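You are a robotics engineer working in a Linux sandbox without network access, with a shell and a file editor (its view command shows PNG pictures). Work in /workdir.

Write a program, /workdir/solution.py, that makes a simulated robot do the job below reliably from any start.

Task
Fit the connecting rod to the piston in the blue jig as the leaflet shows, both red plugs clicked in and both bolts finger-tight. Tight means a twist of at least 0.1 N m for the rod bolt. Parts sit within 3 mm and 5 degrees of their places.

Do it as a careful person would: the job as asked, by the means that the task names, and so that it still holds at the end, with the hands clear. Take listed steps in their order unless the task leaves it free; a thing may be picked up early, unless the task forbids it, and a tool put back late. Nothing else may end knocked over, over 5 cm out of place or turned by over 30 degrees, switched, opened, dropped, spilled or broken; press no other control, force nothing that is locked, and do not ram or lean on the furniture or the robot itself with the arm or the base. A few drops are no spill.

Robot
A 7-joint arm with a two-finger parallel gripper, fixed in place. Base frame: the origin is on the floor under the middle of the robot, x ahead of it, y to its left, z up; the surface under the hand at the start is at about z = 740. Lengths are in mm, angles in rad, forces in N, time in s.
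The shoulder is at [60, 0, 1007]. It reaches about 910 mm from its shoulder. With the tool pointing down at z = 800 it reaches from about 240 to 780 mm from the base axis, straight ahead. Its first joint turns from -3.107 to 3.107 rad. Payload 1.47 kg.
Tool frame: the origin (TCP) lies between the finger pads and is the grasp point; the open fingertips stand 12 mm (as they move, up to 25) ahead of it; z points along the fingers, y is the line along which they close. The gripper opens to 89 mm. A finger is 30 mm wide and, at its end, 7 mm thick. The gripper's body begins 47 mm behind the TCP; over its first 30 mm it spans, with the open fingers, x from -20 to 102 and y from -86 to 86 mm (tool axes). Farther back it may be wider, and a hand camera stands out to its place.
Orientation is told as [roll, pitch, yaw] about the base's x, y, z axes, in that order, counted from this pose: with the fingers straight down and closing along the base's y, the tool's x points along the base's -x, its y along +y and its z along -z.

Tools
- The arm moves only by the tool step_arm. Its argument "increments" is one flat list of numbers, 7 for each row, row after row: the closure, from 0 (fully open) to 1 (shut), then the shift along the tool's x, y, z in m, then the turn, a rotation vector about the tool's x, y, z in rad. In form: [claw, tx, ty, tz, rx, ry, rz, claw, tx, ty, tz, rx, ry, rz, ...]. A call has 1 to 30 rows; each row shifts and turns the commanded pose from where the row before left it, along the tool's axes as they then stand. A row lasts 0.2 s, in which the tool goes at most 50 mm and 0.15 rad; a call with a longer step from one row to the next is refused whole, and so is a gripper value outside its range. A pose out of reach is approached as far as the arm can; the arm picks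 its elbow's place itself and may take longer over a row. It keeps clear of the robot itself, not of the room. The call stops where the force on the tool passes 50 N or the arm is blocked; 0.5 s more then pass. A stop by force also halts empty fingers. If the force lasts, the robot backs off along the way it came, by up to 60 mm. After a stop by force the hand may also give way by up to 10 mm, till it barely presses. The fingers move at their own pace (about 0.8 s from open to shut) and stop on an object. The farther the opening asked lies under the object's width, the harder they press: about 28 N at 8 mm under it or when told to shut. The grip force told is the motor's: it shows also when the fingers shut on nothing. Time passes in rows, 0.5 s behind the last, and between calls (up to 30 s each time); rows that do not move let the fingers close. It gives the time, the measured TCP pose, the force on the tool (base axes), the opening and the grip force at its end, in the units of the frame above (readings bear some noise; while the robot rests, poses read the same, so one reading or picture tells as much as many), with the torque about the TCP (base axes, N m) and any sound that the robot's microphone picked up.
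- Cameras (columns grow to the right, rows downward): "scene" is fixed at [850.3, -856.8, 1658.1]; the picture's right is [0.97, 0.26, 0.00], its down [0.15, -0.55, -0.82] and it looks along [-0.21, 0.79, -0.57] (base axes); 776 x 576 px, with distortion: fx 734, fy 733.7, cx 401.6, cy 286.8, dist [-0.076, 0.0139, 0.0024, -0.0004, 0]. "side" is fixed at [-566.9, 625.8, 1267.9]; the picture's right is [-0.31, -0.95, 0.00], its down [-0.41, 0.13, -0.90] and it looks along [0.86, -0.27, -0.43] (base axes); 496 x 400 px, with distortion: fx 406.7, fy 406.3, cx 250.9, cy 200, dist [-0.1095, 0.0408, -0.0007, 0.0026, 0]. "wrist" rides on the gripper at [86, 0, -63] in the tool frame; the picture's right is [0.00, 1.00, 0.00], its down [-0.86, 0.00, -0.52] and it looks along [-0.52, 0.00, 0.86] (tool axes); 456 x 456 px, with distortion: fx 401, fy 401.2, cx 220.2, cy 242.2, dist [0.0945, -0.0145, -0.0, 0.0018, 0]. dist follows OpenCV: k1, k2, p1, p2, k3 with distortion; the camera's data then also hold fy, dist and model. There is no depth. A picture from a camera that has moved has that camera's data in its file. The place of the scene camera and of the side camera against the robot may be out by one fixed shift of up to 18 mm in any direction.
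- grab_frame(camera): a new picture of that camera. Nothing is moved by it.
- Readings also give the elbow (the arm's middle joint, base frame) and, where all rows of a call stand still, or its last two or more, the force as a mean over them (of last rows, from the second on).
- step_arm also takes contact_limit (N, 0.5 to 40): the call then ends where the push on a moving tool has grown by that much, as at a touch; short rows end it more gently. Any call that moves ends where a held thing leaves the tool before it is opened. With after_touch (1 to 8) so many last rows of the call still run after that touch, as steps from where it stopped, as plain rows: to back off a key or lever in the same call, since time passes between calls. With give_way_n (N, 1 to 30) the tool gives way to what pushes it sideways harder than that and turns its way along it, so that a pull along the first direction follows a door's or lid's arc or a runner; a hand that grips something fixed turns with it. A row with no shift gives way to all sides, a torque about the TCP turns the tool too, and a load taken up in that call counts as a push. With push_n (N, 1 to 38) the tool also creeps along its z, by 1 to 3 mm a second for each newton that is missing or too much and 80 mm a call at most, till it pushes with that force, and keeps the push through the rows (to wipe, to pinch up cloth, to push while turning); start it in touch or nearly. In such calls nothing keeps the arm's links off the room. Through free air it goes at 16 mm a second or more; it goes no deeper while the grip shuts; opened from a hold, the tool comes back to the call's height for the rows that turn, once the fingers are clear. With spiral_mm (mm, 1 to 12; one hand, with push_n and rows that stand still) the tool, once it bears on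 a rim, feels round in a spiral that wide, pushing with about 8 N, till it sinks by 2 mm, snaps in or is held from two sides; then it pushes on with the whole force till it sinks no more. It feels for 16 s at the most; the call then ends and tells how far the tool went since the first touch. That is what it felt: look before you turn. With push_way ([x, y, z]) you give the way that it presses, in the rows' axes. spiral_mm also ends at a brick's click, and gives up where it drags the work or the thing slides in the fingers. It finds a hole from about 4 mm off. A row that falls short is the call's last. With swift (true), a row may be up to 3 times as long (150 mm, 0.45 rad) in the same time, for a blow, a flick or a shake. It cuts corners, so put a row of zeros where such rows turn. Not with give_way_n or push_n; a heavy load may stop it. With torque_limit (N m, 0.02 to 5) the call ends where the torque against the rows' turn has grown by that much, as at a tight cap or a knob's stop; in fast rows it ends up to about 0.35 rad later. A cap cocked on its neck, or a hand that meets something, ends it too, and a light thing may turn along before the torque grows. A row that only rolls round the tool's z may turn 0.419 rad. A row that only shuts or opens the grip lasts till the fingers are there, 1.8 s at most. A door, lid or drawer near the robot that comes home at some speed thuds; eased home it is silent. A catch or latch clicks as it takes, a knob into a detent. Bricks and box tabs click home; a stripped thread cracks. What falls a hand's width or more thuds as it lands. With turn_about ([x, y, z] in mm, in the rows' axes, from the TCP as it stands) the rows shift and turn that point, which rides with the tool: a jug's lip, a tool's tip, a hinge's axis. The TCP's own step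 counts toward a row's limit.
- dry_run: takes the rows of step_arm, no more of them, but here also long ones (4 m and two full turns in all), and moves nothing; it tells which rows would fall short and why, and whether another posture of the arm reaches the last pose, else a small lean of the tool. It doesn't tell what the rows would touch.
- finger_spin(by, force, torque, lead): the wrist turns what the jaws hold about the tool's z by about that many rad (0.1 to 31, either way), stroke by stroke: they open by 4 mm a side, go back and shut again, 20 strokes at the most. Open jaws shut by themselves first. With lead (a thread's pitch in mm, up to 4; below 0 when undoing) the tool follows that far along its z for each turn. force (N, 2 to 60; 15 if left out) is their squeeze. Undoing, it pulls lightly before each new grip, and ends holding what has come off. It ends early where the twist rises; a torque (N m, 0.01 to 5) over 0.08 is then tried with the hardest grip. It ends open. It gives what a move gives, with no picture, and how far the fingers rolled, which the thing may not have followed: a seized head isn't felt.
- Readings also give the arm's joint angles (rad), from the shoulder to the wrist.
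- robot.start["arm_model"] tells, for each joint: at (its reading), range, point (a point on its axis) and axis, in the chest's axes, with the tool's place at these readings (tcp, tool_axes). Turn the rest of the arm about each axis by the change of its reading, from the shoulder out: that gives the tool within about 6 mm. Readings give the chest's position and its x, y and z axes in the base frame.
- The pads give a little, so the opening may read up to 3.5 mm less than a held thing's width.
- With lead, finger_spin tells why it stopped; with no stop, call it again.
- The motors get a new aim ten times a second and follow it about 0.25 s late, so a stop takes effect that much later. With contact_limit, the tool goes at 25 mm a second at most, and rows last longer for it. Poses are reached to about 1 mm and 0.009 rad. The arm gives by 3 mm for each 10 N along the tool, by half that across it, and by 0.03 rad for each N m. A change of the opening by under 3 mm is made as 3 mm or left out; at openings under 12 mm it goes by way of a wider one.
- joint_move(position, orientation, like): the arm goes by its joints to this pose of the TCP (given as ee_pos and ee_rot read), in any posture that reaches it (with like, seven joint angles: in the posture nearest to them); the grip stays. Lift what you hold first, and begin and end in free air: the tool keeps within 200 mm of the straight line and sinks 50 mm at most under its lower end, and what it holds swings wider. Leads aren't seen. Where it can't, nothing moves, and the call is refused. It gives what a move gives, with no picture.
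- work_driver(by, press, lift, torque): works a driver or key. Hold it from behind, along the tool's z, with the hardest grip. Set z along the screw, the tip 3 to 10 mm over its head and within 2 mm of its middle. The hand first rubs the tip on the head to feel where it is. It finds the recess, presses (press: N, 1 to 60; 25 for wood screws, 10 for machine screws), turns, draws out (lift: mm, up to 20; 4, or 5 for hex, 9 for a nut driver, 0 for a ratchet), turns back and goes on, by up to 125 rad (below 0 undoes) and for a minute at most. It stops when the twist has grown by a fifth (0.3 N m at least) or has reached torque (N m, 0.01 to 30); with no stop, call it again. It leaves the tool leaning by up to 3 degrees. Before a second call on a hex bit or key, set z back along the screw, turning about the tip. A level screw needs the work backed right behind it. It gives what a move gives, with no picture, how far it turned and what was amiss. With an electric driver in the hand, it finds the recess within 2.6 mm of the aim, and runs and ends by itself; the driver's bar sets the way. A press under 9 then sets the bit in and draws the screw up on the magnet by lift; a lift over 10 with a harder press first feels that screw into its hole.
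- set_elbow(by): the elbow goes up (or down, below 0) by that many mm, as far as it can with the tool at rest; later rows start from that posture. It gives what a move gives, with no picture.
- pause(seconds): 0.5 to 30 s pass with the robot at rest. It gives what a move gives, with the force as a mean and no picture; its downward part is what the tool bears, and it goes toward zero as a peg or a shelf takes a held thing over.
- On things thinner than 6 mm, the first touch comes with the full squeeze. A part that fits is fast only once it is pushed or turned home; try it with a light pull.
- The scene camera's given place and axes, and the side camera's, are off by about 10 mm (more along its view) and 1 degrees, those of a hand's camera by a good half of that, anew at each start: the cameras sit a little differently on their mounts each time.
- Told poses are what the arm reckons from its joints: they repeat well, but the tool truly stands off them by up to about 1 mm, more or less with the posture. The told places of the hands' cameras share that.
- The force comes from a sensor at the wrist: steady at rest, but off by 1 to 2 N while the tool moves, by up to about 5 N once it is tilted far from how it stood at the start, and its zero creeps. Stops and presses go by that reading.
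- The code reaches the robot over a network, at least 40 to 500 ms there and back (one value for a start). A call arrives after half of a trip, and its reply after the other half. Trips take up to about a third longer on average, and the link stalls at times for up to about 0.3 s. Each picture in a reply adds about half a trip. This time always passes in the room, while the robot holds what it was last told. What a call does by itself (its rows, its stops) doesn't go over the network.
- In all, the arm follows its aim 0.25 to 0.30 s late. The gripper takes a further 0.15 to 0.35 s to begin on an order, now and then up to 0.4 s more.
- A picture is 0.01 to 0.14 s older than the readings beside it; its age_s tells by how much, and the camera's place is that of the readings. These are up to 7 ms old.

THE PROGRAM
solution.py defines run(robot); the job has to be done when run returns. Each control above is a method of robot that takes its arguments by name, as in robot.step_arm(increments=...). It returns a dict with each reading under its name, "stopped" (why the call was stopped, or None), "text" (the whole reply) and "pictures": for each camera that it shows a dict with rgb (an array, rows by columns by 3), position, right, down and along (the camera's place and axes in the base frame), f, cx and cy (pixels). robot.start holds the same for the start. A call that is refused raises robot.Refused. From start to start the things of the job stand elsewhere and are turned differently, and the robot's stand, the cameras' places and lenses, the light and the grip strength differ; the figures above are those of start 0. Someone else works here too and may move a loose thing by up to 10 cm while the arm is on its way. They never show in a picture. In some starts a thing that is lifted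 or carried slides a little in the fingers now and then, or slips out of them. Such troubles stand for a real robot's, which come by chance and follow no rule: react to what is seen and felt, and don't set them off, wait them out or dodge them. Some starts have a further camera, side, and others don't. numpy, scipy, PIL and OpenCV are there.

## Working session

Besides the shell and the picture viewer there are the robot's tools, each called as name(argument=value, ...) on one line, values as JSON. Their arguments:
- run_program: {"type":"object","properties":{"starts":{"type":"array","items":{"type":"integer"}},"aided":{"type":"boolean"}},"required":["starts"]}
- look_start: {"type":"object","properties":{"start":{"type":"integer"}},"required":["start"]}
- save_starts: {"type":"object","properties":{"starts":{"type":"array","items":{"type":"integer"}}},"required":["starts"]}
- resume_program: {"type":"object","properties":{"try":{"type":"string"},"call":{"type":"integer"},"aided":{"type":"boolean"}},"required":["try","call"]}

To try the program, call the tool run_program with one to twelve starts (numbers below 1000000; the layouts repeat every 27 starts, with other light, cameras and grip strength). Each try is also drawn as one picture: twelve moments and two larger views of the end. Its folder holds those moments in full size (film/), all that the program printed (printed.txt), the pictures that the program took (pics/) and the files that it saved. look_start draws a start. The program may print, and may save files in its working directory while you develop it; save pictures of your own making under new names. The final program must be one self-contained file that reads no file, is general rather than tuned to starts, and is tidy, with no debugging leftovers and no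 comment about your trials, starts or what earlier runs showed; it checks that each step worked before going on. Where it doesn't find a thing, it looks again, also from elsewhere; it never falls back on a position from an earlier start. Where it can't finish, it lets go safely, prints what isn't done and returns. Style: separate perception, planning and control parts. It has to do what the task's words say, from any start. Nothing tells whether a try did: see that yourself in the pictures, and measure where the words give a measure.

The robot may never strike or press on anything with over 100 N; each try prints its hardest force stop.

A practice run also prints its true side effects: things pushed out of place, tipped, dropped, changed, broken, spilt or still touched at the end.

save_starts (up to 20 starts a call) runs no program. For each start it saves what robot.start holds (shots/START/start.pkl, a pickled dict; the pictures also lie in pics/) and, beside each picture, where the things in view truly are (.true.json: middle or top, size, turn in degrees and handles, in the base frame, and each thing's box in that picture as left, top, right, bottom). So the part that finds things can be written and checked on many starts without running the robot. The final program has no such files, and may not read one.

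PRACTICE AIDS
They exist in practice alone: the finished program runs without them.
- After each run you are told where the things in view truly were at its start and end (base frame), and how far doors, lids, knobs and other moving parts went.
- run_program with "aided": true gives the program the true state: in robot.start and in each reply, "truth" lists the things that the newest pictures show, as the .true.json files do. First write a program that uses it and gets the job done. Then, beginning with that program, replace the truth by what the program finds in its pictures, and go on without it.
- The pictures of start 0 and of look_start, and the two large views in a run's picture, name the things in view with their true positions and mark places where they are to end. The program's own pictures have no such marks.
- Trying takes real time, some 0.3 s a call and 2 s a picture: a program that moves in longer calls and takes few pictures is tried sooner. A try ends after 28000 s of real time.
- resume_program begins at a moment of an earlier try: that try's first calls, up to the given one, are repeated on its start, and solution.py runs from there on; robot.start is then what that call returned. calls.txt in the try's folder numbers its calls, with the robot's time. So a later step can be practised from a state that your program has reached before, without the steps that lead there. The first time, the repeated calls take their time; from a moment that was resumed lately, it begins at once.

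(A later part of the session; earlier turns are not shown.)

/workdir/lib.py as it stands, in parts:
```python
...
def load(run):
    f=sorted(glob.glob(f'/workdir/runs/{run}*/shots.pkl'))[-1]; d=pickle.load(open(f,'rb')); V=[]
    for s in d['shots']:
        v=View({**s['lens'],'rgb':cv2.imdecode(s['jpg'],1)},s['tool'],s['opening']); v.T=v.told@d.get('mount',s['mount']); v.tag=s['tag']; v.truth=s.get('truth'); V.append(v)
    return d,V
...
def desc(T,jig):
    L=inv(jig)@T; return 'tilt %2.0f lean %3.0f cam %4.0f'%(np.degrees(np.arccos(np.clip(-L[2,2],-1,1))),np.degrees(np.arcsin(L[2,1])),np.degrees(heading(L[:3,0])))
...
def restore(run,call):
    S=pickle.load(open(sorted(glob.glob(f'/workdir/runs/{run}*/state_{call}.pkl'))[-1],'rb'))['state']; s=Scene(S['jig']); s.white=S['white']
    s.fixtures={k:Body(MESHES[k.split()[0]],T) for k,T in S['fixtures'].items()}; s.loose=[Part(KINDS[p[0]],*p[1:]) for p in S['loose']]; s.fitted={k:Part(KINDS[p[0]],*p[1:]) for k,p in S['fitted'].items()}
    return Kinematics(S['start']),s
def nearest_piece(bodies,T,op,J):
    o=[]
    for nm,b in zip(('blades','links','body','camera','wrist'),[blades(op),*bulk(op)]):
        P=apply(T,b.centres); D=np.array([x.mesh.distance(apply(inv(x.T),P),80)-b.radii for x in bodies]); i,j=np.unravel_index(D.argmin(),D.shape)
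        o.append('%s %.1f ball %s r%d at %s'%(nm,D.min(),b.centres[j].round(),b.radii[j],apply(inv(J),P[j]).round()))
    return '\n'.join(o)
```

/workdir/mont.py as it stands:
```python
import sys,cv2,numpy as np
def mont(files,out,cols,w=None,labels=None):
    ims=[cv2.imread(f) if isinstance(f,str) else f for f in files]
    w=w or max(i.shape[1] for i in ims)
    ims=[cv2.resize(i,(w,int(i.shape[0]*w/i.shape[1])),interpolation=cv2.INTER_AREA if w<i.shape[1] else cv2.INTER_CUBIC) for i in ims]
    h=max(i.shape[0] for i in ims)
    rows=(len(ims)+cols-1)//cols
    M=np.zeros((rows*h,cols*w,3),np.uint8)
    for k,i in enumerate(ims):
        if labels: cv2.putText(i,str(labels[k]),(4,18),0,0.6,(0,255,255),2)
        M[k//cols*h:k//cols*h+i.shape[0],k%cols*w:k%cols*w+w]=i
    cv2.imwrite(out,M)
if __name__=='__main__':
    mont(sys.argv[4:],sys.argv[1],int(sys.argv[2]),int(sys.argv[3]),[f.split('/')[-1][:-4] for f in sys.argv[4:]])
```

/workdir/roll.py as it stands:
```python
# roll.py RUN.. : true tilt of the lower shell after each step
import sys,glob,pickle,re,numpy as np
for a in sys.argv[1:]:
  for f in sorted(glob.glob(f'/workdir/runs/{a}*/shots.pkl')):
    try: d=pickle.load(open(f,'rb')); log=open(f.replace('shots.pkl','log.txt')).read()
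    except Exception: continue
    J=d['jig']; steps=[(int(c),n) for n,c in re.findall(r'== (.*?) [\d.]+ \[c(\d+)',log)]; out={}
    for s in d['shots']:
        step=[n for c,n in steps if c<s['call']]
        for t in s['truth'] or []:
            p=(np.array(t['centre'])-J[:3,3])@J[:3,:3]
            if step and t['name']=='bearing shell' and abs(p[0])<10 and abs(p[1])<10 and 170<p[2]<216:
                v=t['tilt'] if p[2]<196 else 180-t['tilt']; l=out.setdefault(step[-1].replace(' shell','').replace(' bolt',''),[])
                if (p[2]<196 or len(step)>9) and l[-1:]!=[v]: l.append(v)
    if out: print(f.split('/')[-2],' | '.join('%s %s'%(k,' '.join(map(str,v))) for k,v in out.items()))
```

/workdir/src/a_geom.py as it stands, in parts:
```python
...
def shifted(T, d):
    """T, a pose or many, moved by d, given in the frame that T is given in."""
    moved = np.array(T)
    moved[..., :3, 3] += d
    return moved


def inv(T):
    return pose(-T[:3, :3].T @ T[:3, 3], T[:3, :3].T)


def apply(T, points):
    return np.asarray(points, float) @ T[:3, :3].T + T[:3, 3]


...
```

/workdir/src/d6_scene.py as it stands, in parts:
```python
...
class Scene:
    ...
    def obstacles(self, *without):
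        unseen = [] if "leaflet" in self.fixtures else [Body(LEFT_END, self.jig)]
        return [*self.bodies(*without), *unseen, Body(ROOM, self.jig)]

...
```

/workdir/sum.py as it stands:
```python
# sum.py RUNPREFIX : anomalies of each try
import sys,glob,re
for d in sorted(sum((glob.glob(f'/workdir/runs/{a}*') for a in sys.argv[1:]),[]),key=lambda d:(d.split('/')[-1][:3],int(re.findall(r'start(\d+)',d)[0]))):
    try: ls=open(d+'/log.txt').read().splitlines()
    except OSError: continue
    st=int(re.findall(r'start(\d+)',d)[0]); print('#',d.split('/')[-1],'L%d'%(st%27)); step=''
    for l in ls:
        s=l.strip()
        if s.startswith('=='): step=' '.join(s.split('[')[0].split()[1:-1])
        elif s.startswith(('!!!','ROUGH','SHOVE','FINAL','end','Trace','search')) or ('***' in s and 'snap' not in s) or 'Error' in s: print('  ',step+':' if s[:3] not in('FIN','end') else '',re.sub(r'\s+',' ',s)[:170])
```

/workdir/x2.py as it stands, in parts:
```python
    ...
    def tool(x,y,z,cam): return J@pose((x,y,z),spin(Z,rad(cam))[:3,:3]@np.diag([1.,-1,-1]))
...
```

run_program(starts=[12,14,17,19,20,21,22,23], aided=true)

```text
start 12: the program ran to its end; ended at 1873 s after 782 calls; force stops 0; side effects: none; picture: runs/048_start12/film.png
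truly, at the start (base frame, mm): 
truly, at the end (base frame, mm): connecting rod middle [442.0, 315.0, 859.0], turned -45.0 degrees; rod bearing cap middle [442.0, 316.0, 953.0], turned -46.0 degrees; bare piston middle [443.0, 315.0, 790.0], turned -45.0 degrees; gudgeon pin middle [444.0, 314.0, 801.0], turned 135.0 degrees; bearing shell middle [443.0, 317.0, 949.0], turned -45.0 degrees; yellow transit core middle [442.0, 316.0, 935.0], turned 134.0 degrees; dowel sleeve middle [416.0, 290.0, 937.0], turned -28.0 degrees; red pin plug middle [417.0, 341.0, 801.0], turned 45.0 degrees; red pin plug middle [469.0, 289.0, 801.0], turned 45.0 degrees; rod bolt middle [416.0, 290.0, 947.0], turned -40.0 degrees; rod bolt middle [468.0, 341.0, 947.0], turned -29.0 degrees; orange rod stand middle [534.0, 191.0, 816.0], turned -56.0 degrees
All parts are fitted.

start 14: the program ran to its end; ended at 1527 s after 601 calls; force stops 0; side effects: none; picture: runs/048_start14/film.png
truly, at the start (base frame, mm): connecting rod middle [545.0, 191.0, 831.0], turned -48.0 degrees; rod bearing cap middle [720.0, 18.0, 757.0], turned -161.0 degrees; bare piston middle [478.0, 351.0, 790.0], turned -45.0 degrees; gudgeon pin middle [620.0, 299.0, 753.0], turned 103.0 degrees; bearing shell middle [777.0, -49.0, 753.0], turned 136.0 degrees; bearing shell middle [775.0, 88.0, 753.0], turned -64.0 degrees; yellow transit core middle [692.0, 218.0, 776.0], turned -136.0 degrees; dowel sleeve middle [493.0, 482.0, 748.0], turned -36.0 degrees; dowel sleeve middle [340.0, 326.0, 748.0], turned 112.0 degrees; red pin plug middle [309.0, 479.0, 767.0], turned 133.0 degrees; red pin plug middle [585.0, 75.0, 767.0], turned 124.0 degrees; rod bolt middle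 [323.0, 369.0, 752.0], turned 43.0 degrees; rod bolt middle [259.0, 369.0, 747.0], turned -90.0 degrees; orange rod stand middle [552.0, 197.0, 816.0], turned -48.0 degrees
truly, at the end (base frame, mm): connecting rod middle [478.0, 351.0, 859.0], turned -46.0 degrees; rod bearing cap middle [478.0, 351.0, 953.0], turned -45.0 degrees; bare piston middle [478.0, 351.0, 790.0], turned -45.0 degrees; gudgeon pin middle [479.0, 350.0, 801.0], turned 135.0 degrees; bearing shell middle [478.0, 350.0, 923.0], turned 135.0 degrees; bearing shell middle [478.0, 352.0, 949.0], turned -45.0 degrees; yellow transit core middle [478.0, 351.0, 935.0], turned 135.0 degrees; red pin plug middle [452.0, 377.0, 801.0], turned -126.0 degrees; red pin plug middle [504.0, 325.0, 801.0], turned 45.0 degrees; rod bolt middle [452.0, 325.0, 947.0], turned 6.0 degrees; rod bolt middle [504.0, 376.0, 947.0], turned 96.0 degrees; orange rod stand middle [552.0, 197.0, 816.0], turned -48.0 degrees
All parts are fitted.

start 17: the program did not end by itself; ended at 126 s after 91 calls; force stops 0; side effects: none; picture: runs/048_start17/film.png
truly, at the start (base frame, mm): 
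truly, at the end (base frame, mm):

start 19: the program ran to its end; ended at 2219 s after 840 calls; force stops 0; side effects: none; picture: runs/048_start19/film.png
truly, at the start (base frame, mm): connecting rod middle [510.0, -426.0, 831.0], turned -81.0 degrees; rod bearing cap middle [366.0, -676.0, 757.0], turned 158.0 degrees; bare piston middle [486.0, -290.0, 790.0], turned -90.0 degrees; gudgeon pin middle [590.0, -260.0, 753.0], turned 84.0 degrees; bearing shell middle [365.0, -364.0, 753.0], turned -71.0 degrees; bearing shell middle [492.0, -690.0, 753.0], turned -82.0 degrees; yellow transit core middle [612.0, -569.0, 756.0], turned 122.0 degrees; dowel sleeve middle [637.0, -247.0, 748.0], turned -155.0 degrees; dowel sleeve middle [496.0, -197.0, 746.0], turned 2.0 degrees; red pin plug middle [455.0, -104.0, 767.0], turned 95.0 degrees; red pin plug middle [375.0, -549.0, 767.0], turned 81.0 degrees; rod bolt middle [388.0, -166.0, 755.0], turned -65.0 degrees; rod bolt middle [394.0, -261.0, 754.0], turned 113.0 degrees; rod leaflet middle [533.0, 250.0, 873.0], turned -90.0 degrees; wide parts board middle [474.0, -97.0, 759.0], turned -78.0 degrees
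truly, at the end (base frame, mm): connecting rod middle [486.0, -290.0, 859.0], turned -91.0 degrees; rod bearing cap middle [487.0, -290.0, 953.0], turned -90.0 degrees; bare piston middle [486.0, -290.0, 790.0], turned -90.0 degrees; gudgeon pin middle [486.0, -290.0, 801.0], turned 90.0 degrees; bearing shell middle [486.0, -290.0, 923.0], turned 89.0 degrees; bearing shell middle [487.0, -291.0, 949.0], turned -91.0 degrees; yellow transit core middle [486.0, -290.0, 935.0], turned 89.0 degrees; dowel sleeve middle [523.0, -290.0, 937.0], turned -125.0 degrees; red pin plug middle [486.0, -253.0, 801.0], turned -173.0 degrees; red pin plug middle [486.0, -327.0, 801.0], turned 0.0 degrees; rod bolt middle [523.0, -290.0, 947.0], turned -165.0 degrees; rod bolt middle [450.0, -289.0, 947.0], turned -130.0 degrees; wide parts board middle [474.0, -97.0, 759.0], turned -78.0 degrees; orange rod stand middle [520.0, -425.0, 816.0], turned -81.0 degrees
All parts are fitted.

start 20: the simulator could not run this start; take another

start 21: the program ran to its end; ended at 2383 s after 899 calls; force stops 0; side effects: none; picture: runs/048_start21/film.png
truly, at the start (base frame, mm): 
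truly, at the end (base frame, mm): connecting rod middle [315.0, -372.0, 859.0], turned -134.0 degrees; rod bearing cap middle [316.0, -372.0, 953.0], turned -134.0 degrees; bare piston middle [315.0, -372.0, 790.0], turned -135.0 degrees; gudgeon pin middle [315.0, -372.0, 801.0], turned -135.0 degrees; bearing shell middle [316.0, -372.0, 949.0], turned -134.0 degrees; yellow transit core middle [315.0, -372.0, 935.0], turned 46.0 degrees; dowel sleeve middle [289.0, -346.0, 937.0], turned -92.0 degrees; dowel sleeve middle [342.0, -397.0, 937.0], turned 64.0 degrees; red pin plug middle [341.0, -346.0, 801.0], turned -45.0 degrees; red pin plug middle [289.0, -399.0, 801.0], turned -45.0 degrees; rod bolt middle [289.0, -346.0, 947.0], turned -122.0 degrees; rod bolt middle [341.0, -397.0, 947.0], turned -154.0 degrees; orange rod stand middle [201.0, -472.0, 816.0], turned -128.0 degrees; wide parts board middle [455.0, -197.0, 759.0], turned -138.0 degrees
pin: the hand met something on its way to the pin
pin: the hand met something on its way to the pin
pin: the hand met something on its way to the pin
pin: the hand met something on its way to the pin
pin: the hand met something on its way to the pin
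All parts are fitted.

start 22: the simulator could not run this start; take another

start 23: the program ran to its end; ended at 2526 s after 940 calls; force stops 0; side effects: none; picture: runs/048_start23/film.png
truly, at the start (base frame, mm): connecting rod middle [296.0, -497.0, 831.0], turned -122.0 degrees; rod bearing cap middle [149.0, -731.0, 757.0], turned 37.0 degrees; bare piston middle [421.0, -407.0, 790.0], turned -135.0 degrees; gudgeon pin middle [442.0, -240.0, 761.0], turned -77.0 degrees; bearing shell middle [113.0, -764.0, 753.0], turned -128.0 degrees; bearing shell middle [195.0, -704.0, 753.0], turned -135.0 degrees; yellow transit core middle [408.0, -584.0, 768.0], turned -132.0 degrees; dowel sleeve middle [558.0, -195.0, 756.0], turned -92.0 degrees; dowel sleeve middle [622.0, -314.0, 756.0], turned -115.0 degrees; red pin plug middle [543.0, -274.0, 767.0], turned 41.0 degrees; red pin plug middle [156.0, -556.0, 767.0], turned 39.0 degrees; rod bolt middle [528.0, -393.0, 747.0], turned -165.0 degrees; rod bolt middle [539.0, -347.0, 755.0], turned 109.0 degrees; orange rod stand middle [305.0, -502.0, 816.0], turned -122.0 degrees
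truly, at the end (base frame, mm): connecting rod middle [421.0, -407.0, 859.0], turned 44.0 degrees; rod bearing cap middle [421.0, -407.0, 953.0], turned 44.0 degrees; bare piston middle [421.0, -408.0, 790.0], turned -135.0 degrees; gudgeon pin middle [422.0, -407.0, 801.0], turned -135.0 degrees; bearing shell middle [421.0, -406.0, 949.0], turned -135.0 degrees; yellow transit core middle [422.0, -407.0, 935.0], turned -136.0 degrees; dowel sleeve middle [446.0, -433.0, 937.0], turned -138.0 degrees; red pin plug middle [447.0, -382.0, 801.0], turned 142.0 degrees; red pin plug middle [395.0, -434.0, 801.0], turned -45.0 degrees; rod bolt middle [447.0, -433.0, 947.0], turned 55.0 degrees; rod bolt middle [396.0, -381.0, 947.0], turned -3.0 degrees; orange rod stand middle [308.0, -493.0, 816.0], turned -116.0 degrees; wide parts board middle [560.0, -285.0, 759.0], turned -132.0 degrees
rod: the rod slipped out
rod: the arm was stopped on its way (stopped in row 6: the force on the tool changed by as much as was asked)
All parts are fitted.
```

```bash
cd /workdir; export OMP_NUM_THREADS=1 OPENBLAS_NUM_THREADS=1; python sum.py 048; python roll.py 048; ls runs/048_start17 runs/048_start20 runs/048_start22; cat runs/048_start17/log.txt | cut -c1-200; cat runs/048_start17/printed.txt; tail -3 runs/048_start17/calls.txt; dmesg 2>/dev/null | tail -5; free -m
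```

```text
# 048_start12 L12
   rod: SHOVE bolt [-85.2 42.3 8.3] lying 0.59 None 342s
   rod: SHOVE shell [ 65.4 107. 26.4] lying 0.47 ('[ 65.6 103.6 143.1] tilt 21 lean -13 cam 2', 24.0, array([127., -35.])) 69s
   rod: SHOVE bolt [-246.9 139.8 8.4] lying 0.38 None 3s
   lower shell: search shell [183.8 74.8 13.1]
   rear bolt: ROUGH ('[-92.1 30.2 25.5] tilt 0 lean 0 cam -178', 'w 52.0 op 56', 'STAGE [429.7 -73.9 8.2]') 37s
   front bolt: ROUGH ('[-243.8 133.5 29.5] tilt 19 lean 0 cam -58', 'w 20.0 op 24', 'STAGE [431.1 -58.4 8.2]') 25s
    FINAL pin [3 1 0]/7; lower shell [ 0 2 26]/175; core [ 0 1 -2]/17; upper shell [ 0 2 -1]/175;
    end [c782 p143] clock 1873 real 4521 cpu 868
# 048_start14 L14
    FINAL pin [2 0 0]/3; lower shell [ 1 -1 0]/4; core [ 0 0 -2]/16; upper shell [-1 0 -1]/176;
    end [c601 p117] clock 1527 real 3264 cpu 285
# 048_start17 L17
# 048_start19 L19
   rod: SHOVE pin [-29.4 104.7 13.5] lying 0.45 ('[-47. 98.5 125.5] tilt 36 lean 2 cam 13', 24.0, array([-62., 0.])) 99s
   rod: SHOVE sleeve [-43. 151.1 7.7] lying 0.49 None 295s
   rod: SHOVE shell [400.8 5.1 -0. ] lying 0.61 ('[371.2 18.4 135.2] tilt 29 lean 3 cam 33', 24.0, array([-69., -69.])) 45s
   pin: search pin [-85.1 104.8 13.5]
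   rear sleeve: ROUGH ('[-53.6 133.9 31.7] tilt 21 lean -3 cam -119', 'w 16.0 op 20', 'STAGE [140. -97. 8.]') 29s
   upper shell: search shell [336.5 -58.9 13.3]
   upper shell: ROUGH ('[333. -46.2 42.2] tilt 7 lean -7 cam -56', 'w 28.0 op 32', 'STAGE [ 140. -112. 0.]') 20s
    FINAL pin [0 0 0]/26; lower shell [0 0 0]/0; core [ 0 0 -2]/124; upper shell [ 1 1 -1]/180;
    end [c840 p154] clock 2218 real 4806 cpu 905
# 048_start20 L20
# 048_start21 L21
   rod: SHOVE bolt [-128.4 120.3 8. ] lying 0.54 ('[-172.6 107.4 143.9] tilt 17 lean -0 cam -122', 24.0, array([ 26., -26.])) 230s
   rod: SHOVE shell [ 58.5 119.5 26.2] lying 0.60 ('[ 76.7 108.5 128.5] tilt 34 lean 0 cam 155', 24.0, array([ 26., -26.])) 90s
   pin: !!! the hand met something on its way to the pin [c160 p36]
   pin: !!! the hand met something on its way to the pin [c178 p39]
   pin: !!! the hand met something on its way to the pin [c197 p42]
   pin: !!! the hand met something on its way to the pin [c215 p45]
   pin: !!! the hand met something on its way to the pin [c234 p48]
   pin: search pin [380. -96.9 14.5]
   front bolt: search bolt [-105.6 86.4 6.5]
    FINAL pin [ 0 -1 0]/49; lower shell [-1 0 26]/179; core [ 0 0 -1]/11; upper shell [-1 0 -1]/179;
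    end [c899 p167] clock 2382 real 4798 cpu 791
# 048_start22 L22
# 048_start23 L23
   rod: SHOVE core [134.7 115.3 28.1] lying 0.52 ('[153.3 91.7 144. ] tilt 25 lean 7 cam -29', 24.0, array([ 54., -31.])) 64s
   rod: !!! the rod slipped out [c118 p29]
   rod: search None None
   rod: SHOVE rod [208.3 -34.8 26.2] z[ 0.45 -0.89 0.06] 0.48 ('[187.3 11.9 42.3] tilt 29 lean -15 cam 101', 0.0, array([ 56., -15.])) 24s
   rod: !!! the arm was stopped on its way (stopped in row 6: the force on the tool changed by as much as was asked) [c184 p47]
   rod: search None None
   rod: ROUGH ('[200.9 13. 33.9] tilt 17 lean -4 cam 4', 'w 80.0 op 84', 'STAGE [ 495.6 -203.5 21.2]') 61s
   rod: search rod [ 499.4 -126.8 15.8]
   rod: SHOVE core [136.2 134.8 28. ] lying 0.50 ('[156.9 113.5 96.9] tilt 55 lean -37 cam 66', 27.5, array([ 69., -69.])) 60s
   core: search core [199.9 71. 28. ]
   core: ROUGH ('[172.7 111.7 44.2] tilt 12 lean 2 cam -81', 'w 36.0 op 40', 'STAGE [420. -82. 28.]') 25s
   core: search core [420.1 -81.8 29.4]
    FINAL pin [-1 1 0]/0; lower shell [-1 1 0]/3; core [-1 1 -1]/76; upper shell [-1 -1 0]/177;
    end [c940 p189] clock 2526 real 4626 cpu 665
048_start12 upper 1 | cap 1 | rear 1 3 | front 3 4 5
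048_start14 lower 0 | core 0 | upper 0 1 | cap 1 | rear 1 2 | front 2 4
048_start19 upper 0 | cap 0 | rear 0 | front 0
048_start21 upper 0 | cap 0 | rear 0 | front 0 1
048_start23 lower 12 0 | core 0 | upper 0 | cap 0 | rear 0 2 3 | front 3
runs/048_start17:
calls.txt
film
film.png
log.txt
pics
printed.txt
solution.py

runs/048_start20:
log.txt
pics
printed.txt
solution.py

runs/048_start22:
log.txt
pics
printed.txt
solution.py
cal [7.2 1.8 6.3] r[-0.  -1.2 -0.4] mount [ 3.1  2.1 -1. ] r[-1.2 -0.3  0.1] 4
cal [ 0.  -0.  -1.7] r[-0.   0.   0.1] mount [2.8 1.4 0.3] r[-1.1 -0.2  0. ] 20
fixtures stand [142.  35.] wide board [-208.   -5.] narrow board [288.   7.] leaflet [-568.   18.] 4s
cal [-0.1  0.   0. ] r[-0.  0.  0.] mount [2.4 1.4 0.3] r[-1.1 -0.1  0. ] 25
fixtures stand [142.  35.] wide board [-208.   -5.] narrow board [288.   7.] leaflet [-568.   18.] 5s
89 125.0 s joint_move
90 126.0 s step_arm
91 126.0 s grab_frame
               total        used        free      shared  buff/cache   available
Mem:            3984         411        3446          13         355        3572
Swap:              0           0           0
```

```bash
cd /workdir && cat runs/048_start20/log.txt runs/048_start22/log.txt | cut -c1-120; cat /sys/fs/cgroup/memory.events /sys/fs/cgroup/memory.peak 2>/dev/null; for s in 12 14; do sed -n '/== cap/,$p' runs/048_start$s/log.txt | grep -v "confirm\|true_up\|jig seen" | cut -c1-170; done
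```

```text
cal [-7.1 -1.5 14.4] r[ 0.1  0.6 -0.1] mount [ -2.9  -4.6 -24.7] r[-0.6  0.7  0.2] 4
cal [-0.4  0.2 -0.1] r[ 0.   0.1 -0.2] mount [ -2.6  -4.5 -24.9] r[-0.6  0.7  0.4] 20
fixtures stand [155. -12.] wide board [-190.   11.] narrow board [295. -36.] leaflet [-567.    3.] 4s
cal [-0.  -0.1  0. ] r[-0.  0. -0.] mount [ -2.7  -4.3 -24.8] r[-0.5  0.7  0.4] 25
fixtures stand [155. -12.] wide board [-190.   11.] narrow board [295. -36.] leaflet [-567.    3.] 5s
cal [-4.7 -2.3 -3.7] r[ 0.  -0.3  0.3] mount [ 5.5 -0.2  3.9] r[ 0.1 -0.1 -0.3] 4
cal [ 0.2 -0.1  0.4] r[-0. -0.  0.] mount [5.4 0.4 3.8] r[ 0.2 -0.1 -0.3] 20
fixtures stand [143. -56.] wide board [-205.  -10.] narrow board [280.   4.] leaflet [-553.   44.] 4s
cal [-0.1  0.  -0.6] r[0. 0. 0.] mount [ 5.2 -0.1  4.2] r[ 0.2 -0.  -0.3] 25
fixtures stand [143. -56.] wide board [-205.  -10.] narrow board [280.   4.] leaflet [-553.   44.] 5s
== cap 0.0 [c520 p106] clock 1207 real 3534 cpu 781
  plan ('[402.1 -79.8  53.3] tilt 0 lean -0 cam 32', 'w 24.0 op 37', '') 0s
  picked op 24.0 refit 0.2 mm 0.3 deg [c535 p110]
  carried [  0.    0.4 251.1] tilt 0 lean 0 cam 90 gap 1.5 op 32.0 [c537 p110]
  pads 0.68 [-0.1 -0.1] -0.4 deg true [ 2.  1. -1.] tilt 0 p111
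  touch 4 [ -0.    0.1 249.4] F[-0.5  0.1 -2.1] op 24.0 the force on the tool changed by as much as w to go 2.8 [c541 p111]
  advanced short -1.8 [ -0.    0.1 249.4] F[-0.5  0.1 -2.1] op 24.0 the force on the tool changed by as much as w [c541 p111]
  left [ -0.3   0.4 295. ] F[-0.8  0.1 -0.5] op 32.1  [c543 p111]
  check 0.64 [0.1 0.4 0.1] r[-0.1 -0.2  0. ] true [ 1.  1. -1.] tilt 0 [c550 p113]
  check 0.67 [-0.5  0.3 -0.6] r[0.  0.4 0.3] true [ 1.  0. -1.] tilt 14 [c558 p115]
== rear bolt 0.0 [c558 p115] clock 1275 real 3621 cpu 784
  plan None 1s
  ROUGH ('[-92.1  30.2  25.5] tilt 0 lean 0 cam -178', 'w 52.0 op 56', 'STAGE [429.7 -73.9   8.2]') 37s
  picked op 49.7 refit 0.7 mm 0.0 deg [c582 p119]
  carried [444.  -73.5  25. ] tilt 0 lean 0 cam -58 gap 0 op 56.0 [c587 p119]
  touch 4 [443.6 -73.   25.8] F[-0.1  0.3  0.3] op 49.7 the force on the tool changed by as much as w to go 5.7 [c589 p119]
  advanced short 0.7 [443.6 -73.   25.8] F[-0.1  0.3  0.3] op 49.7 the force on the tool changed by as much as w [c589 p119]
  left [443.7 -73.2  71. ] F[-0.5  0.5 -0.5] op 56.4  [c591 p119]
  plan ('[414.1 -83.5  30.3] tilt 53 lean -0 cam 34', 'w 13.6 op 27', '') 0s
  picked op 14.9 refit 0.3 mm 0.1 deg [c608 p123]
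  carried [ 19.5  36.5 253.8] tilt 30 lean 0 cam 0 gap 13 op 21.6 [c612 p123]
  pads 0.53 [-0.2 -0.2] 0.1 deg true [-0.  1. -1.] tilt 0 p124
  advanced short 0.7 [ 20.3  36.6 254.3] F[-0.6  0.9 -0.1] op 14.9  [c616 p124]
  left [ 42.6  36.4 293.6] F[-0.9  0.4  0.2] op 21.3  [c618 p124]
  check 0.44 [0.5 0.  5.6] r[ 0.2  0.6 -0. ] true [ 1.  0. -2.] tilt 0 [c626 p126]
  advanced short 0.2 [ -0.1  37.  253.1] F[-0.6  0.5 -0.1] op 24.3  [c633 p127]
  stroke q7 2.06 [  0.1  36.6 252.5] F[-0.4 -0.2  0.3] op 14.9  [-0.01, -0.05, 0.01]
  stroke q7 2.06 [  0.   36.5 252.5] F[-0.6  0.6 -0.2] op 14.9  [-0.05, -0.02, 0.0]
  stroke q7 2.05 [  0.   36.7 252. ] F[-0.9  0.4  0. ] op 14.9  [-0.03, 0.02, 0.03]
  stroke q7 2.05 [  0.1  36.3 251.8] F[-0.2  0.6 -1.9] op 14.9  [0.01, -0.02, 0.0]
  stroke q7 2.06 [ -0.   36.7 252. ] F[-1.   0.   0.2] op 14.9  [-0.01, -0.04, 0.0]
  stroke q7 2.06 [ -0.1  36.5 251.8] F[-0.5  0.6 -1.9] op 14.9  [-0.02, -0.07, 0.01]
  stroke q7 -1.57 [ -0.   36.5 252.6] F[-0.8  0.2 -0.3] op 13.2 the torque grew by the amount asked; the comm [-0.01, -0.03, -0.07]
  screw True None [  0.   36.5 252.4] F[-0.4  0.3  0. ] op 23.2  [c665 p127]
  check 0.54 [ 0.1 -0.1  0.7] r[ 0.3 -0.   0. ] true [ 1.  0. -2.] tilt 0 [c673 p129]
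== front bolt 0.0 [c673 p129] clock 1578 real 4084 cpu 832
  plan None 0s
  ROUGH ('[-243.8  133.5   29.5] tilt 19 lean 0 cam -58', 'w 20.0 op 24', 'STAGE [431.1 -58.4   8.2]') 25s
  picked op 16.5 refit 4.1 mm 0.1 deg [c695 p133]
  carried [437.8 -63.4  29.8] tilt 19 lean 0 cam -58 gap 0 op 24.0 [c700 p133]
  touch 4 [438.1 -63.3  29.9] F[-0.7  0.   1.5] op 16.5 the force on the tool changed by as much as w to go 5.1 [c702 p133]
  advanced short 0.1 [438.1 -63.3  29.9] F[-0.7  0.   1.5] op 16.5 the force on the tool changed by as much as w [c702 p133]
  left [446.2 -75.9  73.1] F[-0.8  0.2  0.7] op 24.0  [c704 p133]
  plan ('[421.4 -44.7  30.4] tilt 53 lean 0 cam -47', 'w 13.6 op 27', '') 0s
  picked op 14.9 refit 0.5 mm 0.2 deg [c723 p137]
  carried [ 19.4 -41.7 249.3] tilt 30 lean 0 cam -15 gap 8 op 21.6 [c727 p137]
  pads 0.54 [-0.1 -0.1] 0.0 deg true [ 0.  0. -1.] tilt 1 p138
  advanced short -0.8 [ 19.9 -42.  248.2] F[-1.   0.4  0.2] op 13.2  [c731 p138]
  left [ 41.2 -47.8 288.7] F[-1.1  0.1  0.9] op 21.9  [c733 p138]
  check 0.54 [-0.6 -0.2  5.2] r[ 0.1  0.1 -0. ] true [ 1.  0. -1.] tilt 0 [c739 p140]
  advanced short -0.9 [ -1.  -37.6 250.7] F[-1.   0.1 -0.4] op 25.1  [c746 p141]
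  stroke q7 2.10 [  0.1 -37.3 250.4] F[ 1.6 -0.6 -0.2] op 14.3  [-0.08, -0.17, 0.02]
  stroke q7 2.11 [ -0.8 -36.5 249.8] F[ 0.8  3.3 -0.3] op 13.2  [-0.02, -0.1, 0.02]
  stroke q7 2.10 [  0.2 -37.3 250.2] F[2.  0.4 0.1] op 13.2  [0.0, -0.04, 0.02]
  stroke q7 2.10 [  0.4 -37.7 250.6] F[ 1.5 -0.9  0.2] op 13.2  [-0.02, -0.1, 0.0]
  stroke q7 2.10 [  0.2 -37.4 250.1] F[ 2.1  0.8 -0.2] op 13.2  [-0.03, -0.16, 0.03]
  stroke q7 1.76 [  0.7 -36.9 250.2] F[ 0.   0.3 -0.6] op 13.2 the torque grew by the amount asked; the comm [0.04, -0.15, -0.07]
  screw True None [  0.2 -36.5 250.3] F[-1.  0.  0.] op 25.1  [c774 p141]
  check 0.59 [-0.5 -0.3  0.2] r[ 0.3  0.3 -0. ] true [ 1.  0. -1.] tilt 0 [c781 p143]
FINAL pin [3 1 0]/7; lower shell [ 0  2 26]/175; core [ 0  1 -2]/17; upper shell [ 0  2 -1]/175;
end [c782 p143] clock 1873 real 4521 cpu 868
== cap 0.0 [c400 p86] clock 1019 real 2344 cpu 269
  plan ('[405.9 -64.9  53.9] tilt 0 lean -0 cam -26', 'w 24.0 op 37', '') 0s
  picked op 24.1 refit 0.3 mm 0.1 deg [c416 p90]
  carried [ -0.    0.  251.3] tilt 0 lean 0 cam 90 gap 1.5 op 32.0 [c418 p90]
  pads 0.54 [0.5 0.4] -0.1 deg true [-0.  0. -0.] tilt 0 p91
  touch 4 [  0.8   0.4 258.9] F[ 0.   0.  -1.1] op 24.1 the force on the tool changed by as much as w to go 10.8 [c422 p91]
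  advanced short 6.3 [  0.8   0.4 258.9] F[ 0.   0.  -1.1] op 24.1 the force on the tool changed by as much as w [c422 p91]
  spiral 5 3 moved [ 0.2 -1.7 -9.3] [  1.   -1.3 249.6] F[-0.3 -0.6  2.6] op 24.1 it sank and bears again, or is held from two  [c423 p91]
  pads 0.52 [-0.1 -0.1] -0.1 deg true [ 0. -0. -0.] tilt 0 p92
  left [  1.   -1.1 293.7] F[-0.1 -0.4  0.4] op 32.0  [c427 p92]
  check 0.54 [ 0.6 -0.1 -0. ] r[-0.1  0.   0.1] true [ 0. -1. -1.] tilt 0 [c434 p94]
  check 0.55 [ 0.  -0.1 -1. ] r[0.  0.2 0.6] true [ 0. -0. -1.] tilt 16 [c442 p96]
== rear bolt 0.0 [c442 p96] clock 1104 real 2477 cpu 272
  plan ('[-201.4 -150.1   28.7] tilt 8 lean 0 cam 13', 'w 13.6 op 21', '') 1s
  picked op 13.3 refit 0.4 mm 0.1 deg [c459 p100]
  carried [-17.5  36.5 253. ] tilt 75 lean 0 cam 180 gap 8 op 21.6 [c462 p100]
  pads 0.46 [0.8 0.4] -0.0 deg true [-1. -0.  1.] tilt 8 p101
  touch 4 [-16.8  35.5 281.9] F[0.7 0.4 1.2] op 13.3 the force on the tool changed by as much as w to go 14.0 [c466 p101]
  advanced short 28.0 [-16.8  35.5 281.9] F[0.7 0.4 1.2] op 13.3 the force on the tool changed by as much as w [c466 p101]
  spiral 5 3 moved [  0.6  -0.6 -33.2] [-16.2  35.  248.7] F[0.4 0.1 4.4] op 13.0 it sank and bears again, or is held from two  [c467 p101]
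  pads 0.31 [-0.6 -2.5] 5.0 deg true [ 2. -1.  0.] tilt 1 p102
  left [-59.1  35.3 259.5] F[0.3 0.1 0.5] op 22.0  [c471 p102]
  check 0.41 [ 0.4 -0.4  5. ] r[-0.1 -0.7 -0. ] true [ 0. -0. -1.] tilt 0 [c479 p104]
  advanced short -0.3 [ -0.1  36.5 253.3] F[-0.4 -0.4  0.8] op 24.8  [c485 p105]
  stroke q7 1.98 [  0.7  36.  253. ] F[ 1.2 -2.2  1.4] op 14.8  [-0.07, -0.03, 0.03]
  stroke q7 1.96 [  0.3  36.4 252.5] F[ 1.4 -2.   0.8] op 13.3  [0.0, -0.02, 0.0]
  stroke q7 1.97 [ -0.1  36.6 252.4] F[-0.1  0.2 -1.3] op 13.3  [0.03, -0.05, 0.0]
  stroke q7 1.97 [  0.3  36.2 252.6] F[ 0.8 -2.2  0.9] op 13.3  [-0.02, -0.07, 0.0]
  stroke q7 1.98 [ -0.1  36.3 252.6] F[-0.4 -0.2 -1. ] op 13.3  [0.04, -0.09, 0.0]
  stroke q7 1.97 [ -0.3  36.6 252.5] F[-0.3 -0.1 -0.6] op 13.3  [0.03, -0.07, -0.01]
  stroke q7 -1.58 [ -0.1  36.  253.6] F[-1.3 -0.7  1. ] op 13.3 the torque grew by the amount asked; the comm [0.08, -0.1, -0.03]
  screw True None [  0.8  36.7 253.5] F[-0.4 -0.3  0.7] op 23.0  [c517 p105]
  check 0.41 [0.1 0.  0.2] r[ 0.4  0.  -0. ] true [ 1. -1. -1.] tilt 0 [c525 p107]
== front bolt 0.0 [c525 p107] clock 1334 real 2942 cpu 278
  plan ('[ -89.4 -106.7   28.6] tilt 56 lean 0 cam 163', 'w 13.6 op 27', '') 2s
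  picked op 13.0 refit 0.3 mm 0.2 deg [c543 p111]
  carried [-19.7 -47.9 245.6] tilt 45 lean 0 cam -150 gap 8 op 21.6 [c547 p111]
  pads 0.62 [-0.7 -0.6] -0.0 deg true [ 1. -0. -1.] tilt 0 p112
  advanced short 0.2 [-19.8 -48.9 244.6] F[-0.  -0.6  0.1] op 13.0  [c551 p112]
  left [-47.5 -64.6 276.8] F[-0.1 -0.6  0.6] op 22.0  [c553 p112]
  check 0.42 [-0.2 -0.2  5.1] r[ 0.5 -0.5  0. ] true [ 0. -0. -1.] tilt 0 [c559 p114]
  advanced short -0.4 [ -0.2 -36.2 252.6] F[-0.3 -0.6  0.5] op 25.2  [c565 p115]
  stroke q7 2.09 [ -0.  -36.2 251.8] F[-0.4 -0.5 -2.7] op 13.3  [0.04, -0.11, 0.01]
  stroke q7 2.08 [  0.1 -36.8 251.6] F[-0.3 -0.8  0.7] op 13.3  [0.07, -0.1, 0.0]
  stroke q7 2.09 [  0.  -36.7 251.8] F[-0.6  0.4 -0.8] op 13.3  [-0.01, -0.14, -0.01]
  stroke q7 2.08 [ -0.1 -35.9 251.8] F[-0.4 -0.6 -3. ] op 13.3  [0.02, -0.13, -0.01]
  stroke q7 2.09 [  0.  -36.9 251.8] F[ 0.8 -1.8 -0.5] op 13.3  [0.0, -0.08, 0.01]
  stroke q7 1.99 [  0.7 -36.6 251.8] F[ 1.4 -0.6  0.9] op 13.3 the torque grew by the amount asked; the comm [0.05, -0.06, -0.07]
  screw True None [ -0.5 -37.1 251.9] F[-0.2 -0.6  0.6] op 24.1  [c593 p115]
  check 0.48 [-0.7  0.1  0.1] r[-0.5  0.1  0. ] true [ 1. -1. -1.] tilt 0 [c600 p117]
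FINAL pin [2 0 0]/3; lower shell [ 1 -1  0]/4; core [ 0  0 -2]/16; upper shell [-1  0 -1]/176;
end [c601 p117] clock 1527 real 3264 cpu 285
```

```bash
cd /workdir && sed -n '/== pin 0.0/,/== right plug/p' runs/048_start21/log.txt | cut -c1-190 | head -70
```

```text
== pin 0.0 [c144 p33] clock 389 real 2317 cpu 525
  confirm True pin [-73.8 123.6  13.6] lying 0.51 by 0.8 mm 0.2 deg [c150 p35]
  plan ('[-79.7 126.   35.7] tilt 25 lean -15 cam -86', 'w 27.4 op 40', 'STAGE [380.  -97.   13.7]') 6s
  touch 5 [-83.3 125.   49. ] F[ 0.3 -0.7  1.5] op 40.8 the force on the tool changed by as much as w to go 13.8 [c159 p36]
  !!! the hand met something on its way to the pin [c160 p36]
== pin 0.5 [c160 p36] clock 444 real 2379 cpu 545
  confirm True pin [-73.6 123.5  13.6] lying 0.54 by 0.3 mm 0.1 deg [c168 p38]
  plan ('[-79.5 125.9  35.8] tilt 25 lean -15 cam -86', 'w 27.4 op 40', 'STAGE [380.  -97.   13.7]') 6s
  true_up 1.5 0.002 -> 0.5 0.002
  touch 5 [-82.8 123.2  48.9] F[ 0.1 -0.4  2.9] op 40.8 the force on the tool changed by as much as w to go 13.8 [c177 p39]
  !!! the hand met something on its way to the pin [c178 p39]
== pin 1.0 [c178 p39] clock 514 real 2459 cpu 566
  confirm True pin [-73.8 123.4  13.6] lying 0.51 by 0.2 mm 0.1 deg [c187 p41]
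  plan ('[-79.7 125.9  35.7] tilt 25 lean -15 cam -86', 'w 27.4 op 40', 'STAGE [380.  -97.   13.7]') 6s
  true_up 1.3 0.002 -> 0.8 0.002
  touch 5 [-83.  122.3  48.7] F[ 0.1 -0.4  1.7] op 40.8 the force on the tool changed by as much as w to go 13.8 [c196 p42]
  !!! the hand met something on its way to the pin [c197 p42]
== pin 1.5 [c197 p42] clock 584 real 2536 cpu 588
  confirm True pin [-73.9 123.4  13.6] lying 0.55 by 0.1 mm 0.1 deg [c205 p44]
  plan ('[-79.8 125.8  35.8] tilt 25 lean -15 cam -86', 'w 27.4 op 40', 'STAGE [380.  -97.   13.7]') 6s
  true_up 1.7 0.005 -> 0.5 0.004
  touch 5 [-82.8 124.1  47.4] F[-0.1  0.5  2.4] op 40.8 the force on the tool changed by as much as w to go 12.1 [c214 p45]
  !!! the hand met something on its way to the pin [c215 p45]
== pin 2.0 [c215 p45] clock 646 real 2599 cpu 609
  confirm True pin [-73.8 123.6  13.6] lying 0.55 by 0.3 mm 0.1 deg [c224 p47]
  plan ('[-79.7 126.   35.8] tilt 25 lean -15 cam -85', 'w 27.4 op 40', 'STAGE [380.  -97.   13.7]') 6s
  true_up 1.3 0.004 -> 0.2 0.008
  touch 5 [-82.5 124.3  47. ] F[-0.1  0.4  2.5] op 40.8 the force on the tool changed by as much as w to go 11.7 [c233 p48]
  !!! the hand met something on its way to the pin [c234 p48]
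== pin 2.5 [c234 p48] clock 714 real 2674 cpu 631
  confirm True pin [-73.9 123.5  13.7] lying 0.59 by 0.2 mm 0.0 deg [c243 p50]
  plan ('[-79.8 125.9  35.8] tilt 25 lean -15 cam -86', 'w 27.4 op 40', 'STAGE [380.  -97.   13.7]') 6s
  picked op 27.3 refit 0.2 mm 0.2 deg [c255 p52]
  carried [381.8 -98.8  36.8] tilt 20 lean -0 cam 135 gap 0 op 40.4 [c259 p52]
  touch 4 [381.9 -98.7  37.6] F[ 0.1  0.5 -2.8] op 27.3 the force on the tool changed by as much as w to go 5.8 [c261 p52]
  advanced short 0.8 [381.9 -98.7  37.6] F[ 0.1  0.5 -2.8] op 27.3 the force on the tool changed by as much as w [c261 p52]
  left [370.2 -86.9  80.5] F[ 0.1  0.4 -0.9] op 40.8  [c263 p52]
  confirm False pin [380.  -96.9  14.5] z[-0.71  0.71 -0.  ] 1.00 by 0.0 mm 0.0 deg [c270 p54]
  search pin [380.  -96.9  14.5]
      confirm True plug [ 290.9 -117.3   26.8] z[-1.   -0.09 -0.  ] 0.55 by 0.5 mm 0.1 deg [c291 p60]
      confirm True cap [460.2 -50.7   0.2] lying 0.65 by 0.2 mm 0.0 deg [c291 p60]
      confirm True shell [375.1 -16.7   0. ] lying 0.67 by 0.4 mm 0.4 deg [c291 p60]
    review 6 new: pin [ 376.4 -102.3   13.7] lying 0.59 doubts [[300.0, -127.0], [612.0, -82.0], [612.0, -64.0]] lacking [] 8s [c291 p60]
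  confirm True pin [ 376.4 -102.3   13.8] lying 0.61 by 0.1 mm 0.0 deg [c297 p62]
  plan ('[ 396.2 -122.4   30. ] tilt 10 lean 0 cam -45', 'w 27.4 op 40', '') 6s
  true_up 0.9 0.003 -> 0.7 0.004
  picked op 26.7 refit 0.6 mm 0.1 deg [c306 p64]
  carried [-65.2   0.   77.5] tilt 10 lean -0 cam -180 gap 37 op 35.4 [c311 p64]
  pads 0.73 [-0.4 -0.7] 0.1 deg  p65
  jig seen [-0.6 -0.  -0.5]
  true_up 0.9 0.003 -> 0.5 0.004
  advanced short 0.7 [-66.8   0.4  77.1] F[-0.6  0.4 -0.6] op 26.7  [c316 p65]
  left [-75.    0.6 121.5] F[-0.2  0.5 -0.6] op 35.7  [c318 p65]
  jig seen [-0.7 -0.6 -0.9]
  advanced short -2.2 [-60.3  -0.4  68.4] F[-0.6  0.7 -0.7] op 6.9  [c325 p66]
== right plug 0.0 [c326 p66] clock 966 real 2969 cpu 683
```

```bash
cd /workdir && export OMP_NUM_THREADS=1 OPENBLAS_NUM_THREADS=1; python pics.py 048_start21 34 35 36 52 -o; cat > t44.py <<'E'
exec(open('/workdir/lib.py').read())
K,s=restore('048_start21',160); J=s.jig
d,V=load('048_start21'); v=V[52]
print(apply(inv(J),v.tool[:3,3]),desc(v.tool,J))
for back in (0,6,12,14):
    T=shifted(v.tool,-v.tool[:3,2]*back); print(back,apply(inv(J),T[:3,3])); print(nearest_piece(s.obstacles(),T,40.8,J))
for p in s.loose: print(p.kind.name,apply(inv(J),p.middle))
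print(apply(inv(J),V[36].tool[:3,3]))
E
python t44.py; grep -n "^15[6-9]\|^16[0]" runs/048_start21/calls.txt
```

```text
[-79.97 126.02  35.98] tilt 25 lean -15 cam  -85
0 [-79.97 126.02  35.98]
blades 2.1 ball [15. 28. 24.] r0 at [-100.  120.    2.]
links 20.5 ball [  0. -62. -48.] r10 at [-32. 109.  96.]
body 13.5 ball [-43.   6. -90.] r14 at [-111.  137.  130.]
camera 30.1 ball [ 90.  -3. -82.] r19 at [-91.  14.  82.]
wrist 25.0 ball [   0.    0. -245.] r55 at [-141.   44.  259.]
6 [-81.47 124.02  41.43]
blades 4.5 ball [15. 28. 12.] r0 at [-104.  114.   18.]
links 18.9 ball [  0. -62. -48.] r10 at [-33. 107. 102.]
body 15.5 ball [-43.   6. -90.] r14 at [-113.  135.  136.]
camera 31.3 ball [ 90.  -3. -82.] r19 at [-92.  12.  87.]
wrist 25.0 ball [   0.    0. -245.] r55 at [-142.   42.  264.]
12 [-82.96 122.01  46.89]
blades 4.3 ball [15. 28. 20.] r0 at [-104.  114.   17.]
links 17.5 ball [  0. -62. -48.] r10 at [-35. 105. 107.]
body 17.5 ball [-43.   6. -90.] r14 at [-114.  133.  141.]
camera 33.1 ball [ 90.  -3. -82.] r19 at [-94.  10.  93.]
wrist 25.0 ball [   0.    0. -245.] r55 at [-144.   40.  270.]
14 [-83.46 121.34  48.71]
blades 4.5 ball [15. 28. 20.] r0 at [-104.  114.   18.]
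links 17.1 ball [  0. -62. -48.] r10 at [-35. 104. 109.]
body 18.1 ball [-43.   6. -90.] r14 at [-115.  132.  143.]
camera 34.0 ball [ 90.  -3. -82.] r19 at [-94.   9.  95.]
wrist 25.0 ball [   0.    0. -245.] r55 at [-144.   39.  271.]
plug [-220.88  -45.24   26.54]
core [436.49  60.33  27.8 ]
plug [ 287.5  -117.7    26.62]
pin [-73.81 123.62  13.56]
cap [460.38 -50.75  16.94]
bolt [-217.04   33.88   14.64]
sleeve [-206.43   -5.01   16.02]
bolt [-105.59   86.4     6.47]
sleeve [-142.99  -14.23   16.  ]
shell [374.83 -16.89  13.08]
shell [79.82 98.22 13.04]
[-91.06 110.72  76.3 ]
156:156 435.8 s step_arm
157:157 437.2 s step_arm
158:158 437.7 s grab_frame
159:159 441.7 s step_arm
160:160 444.3 s step_arm
```

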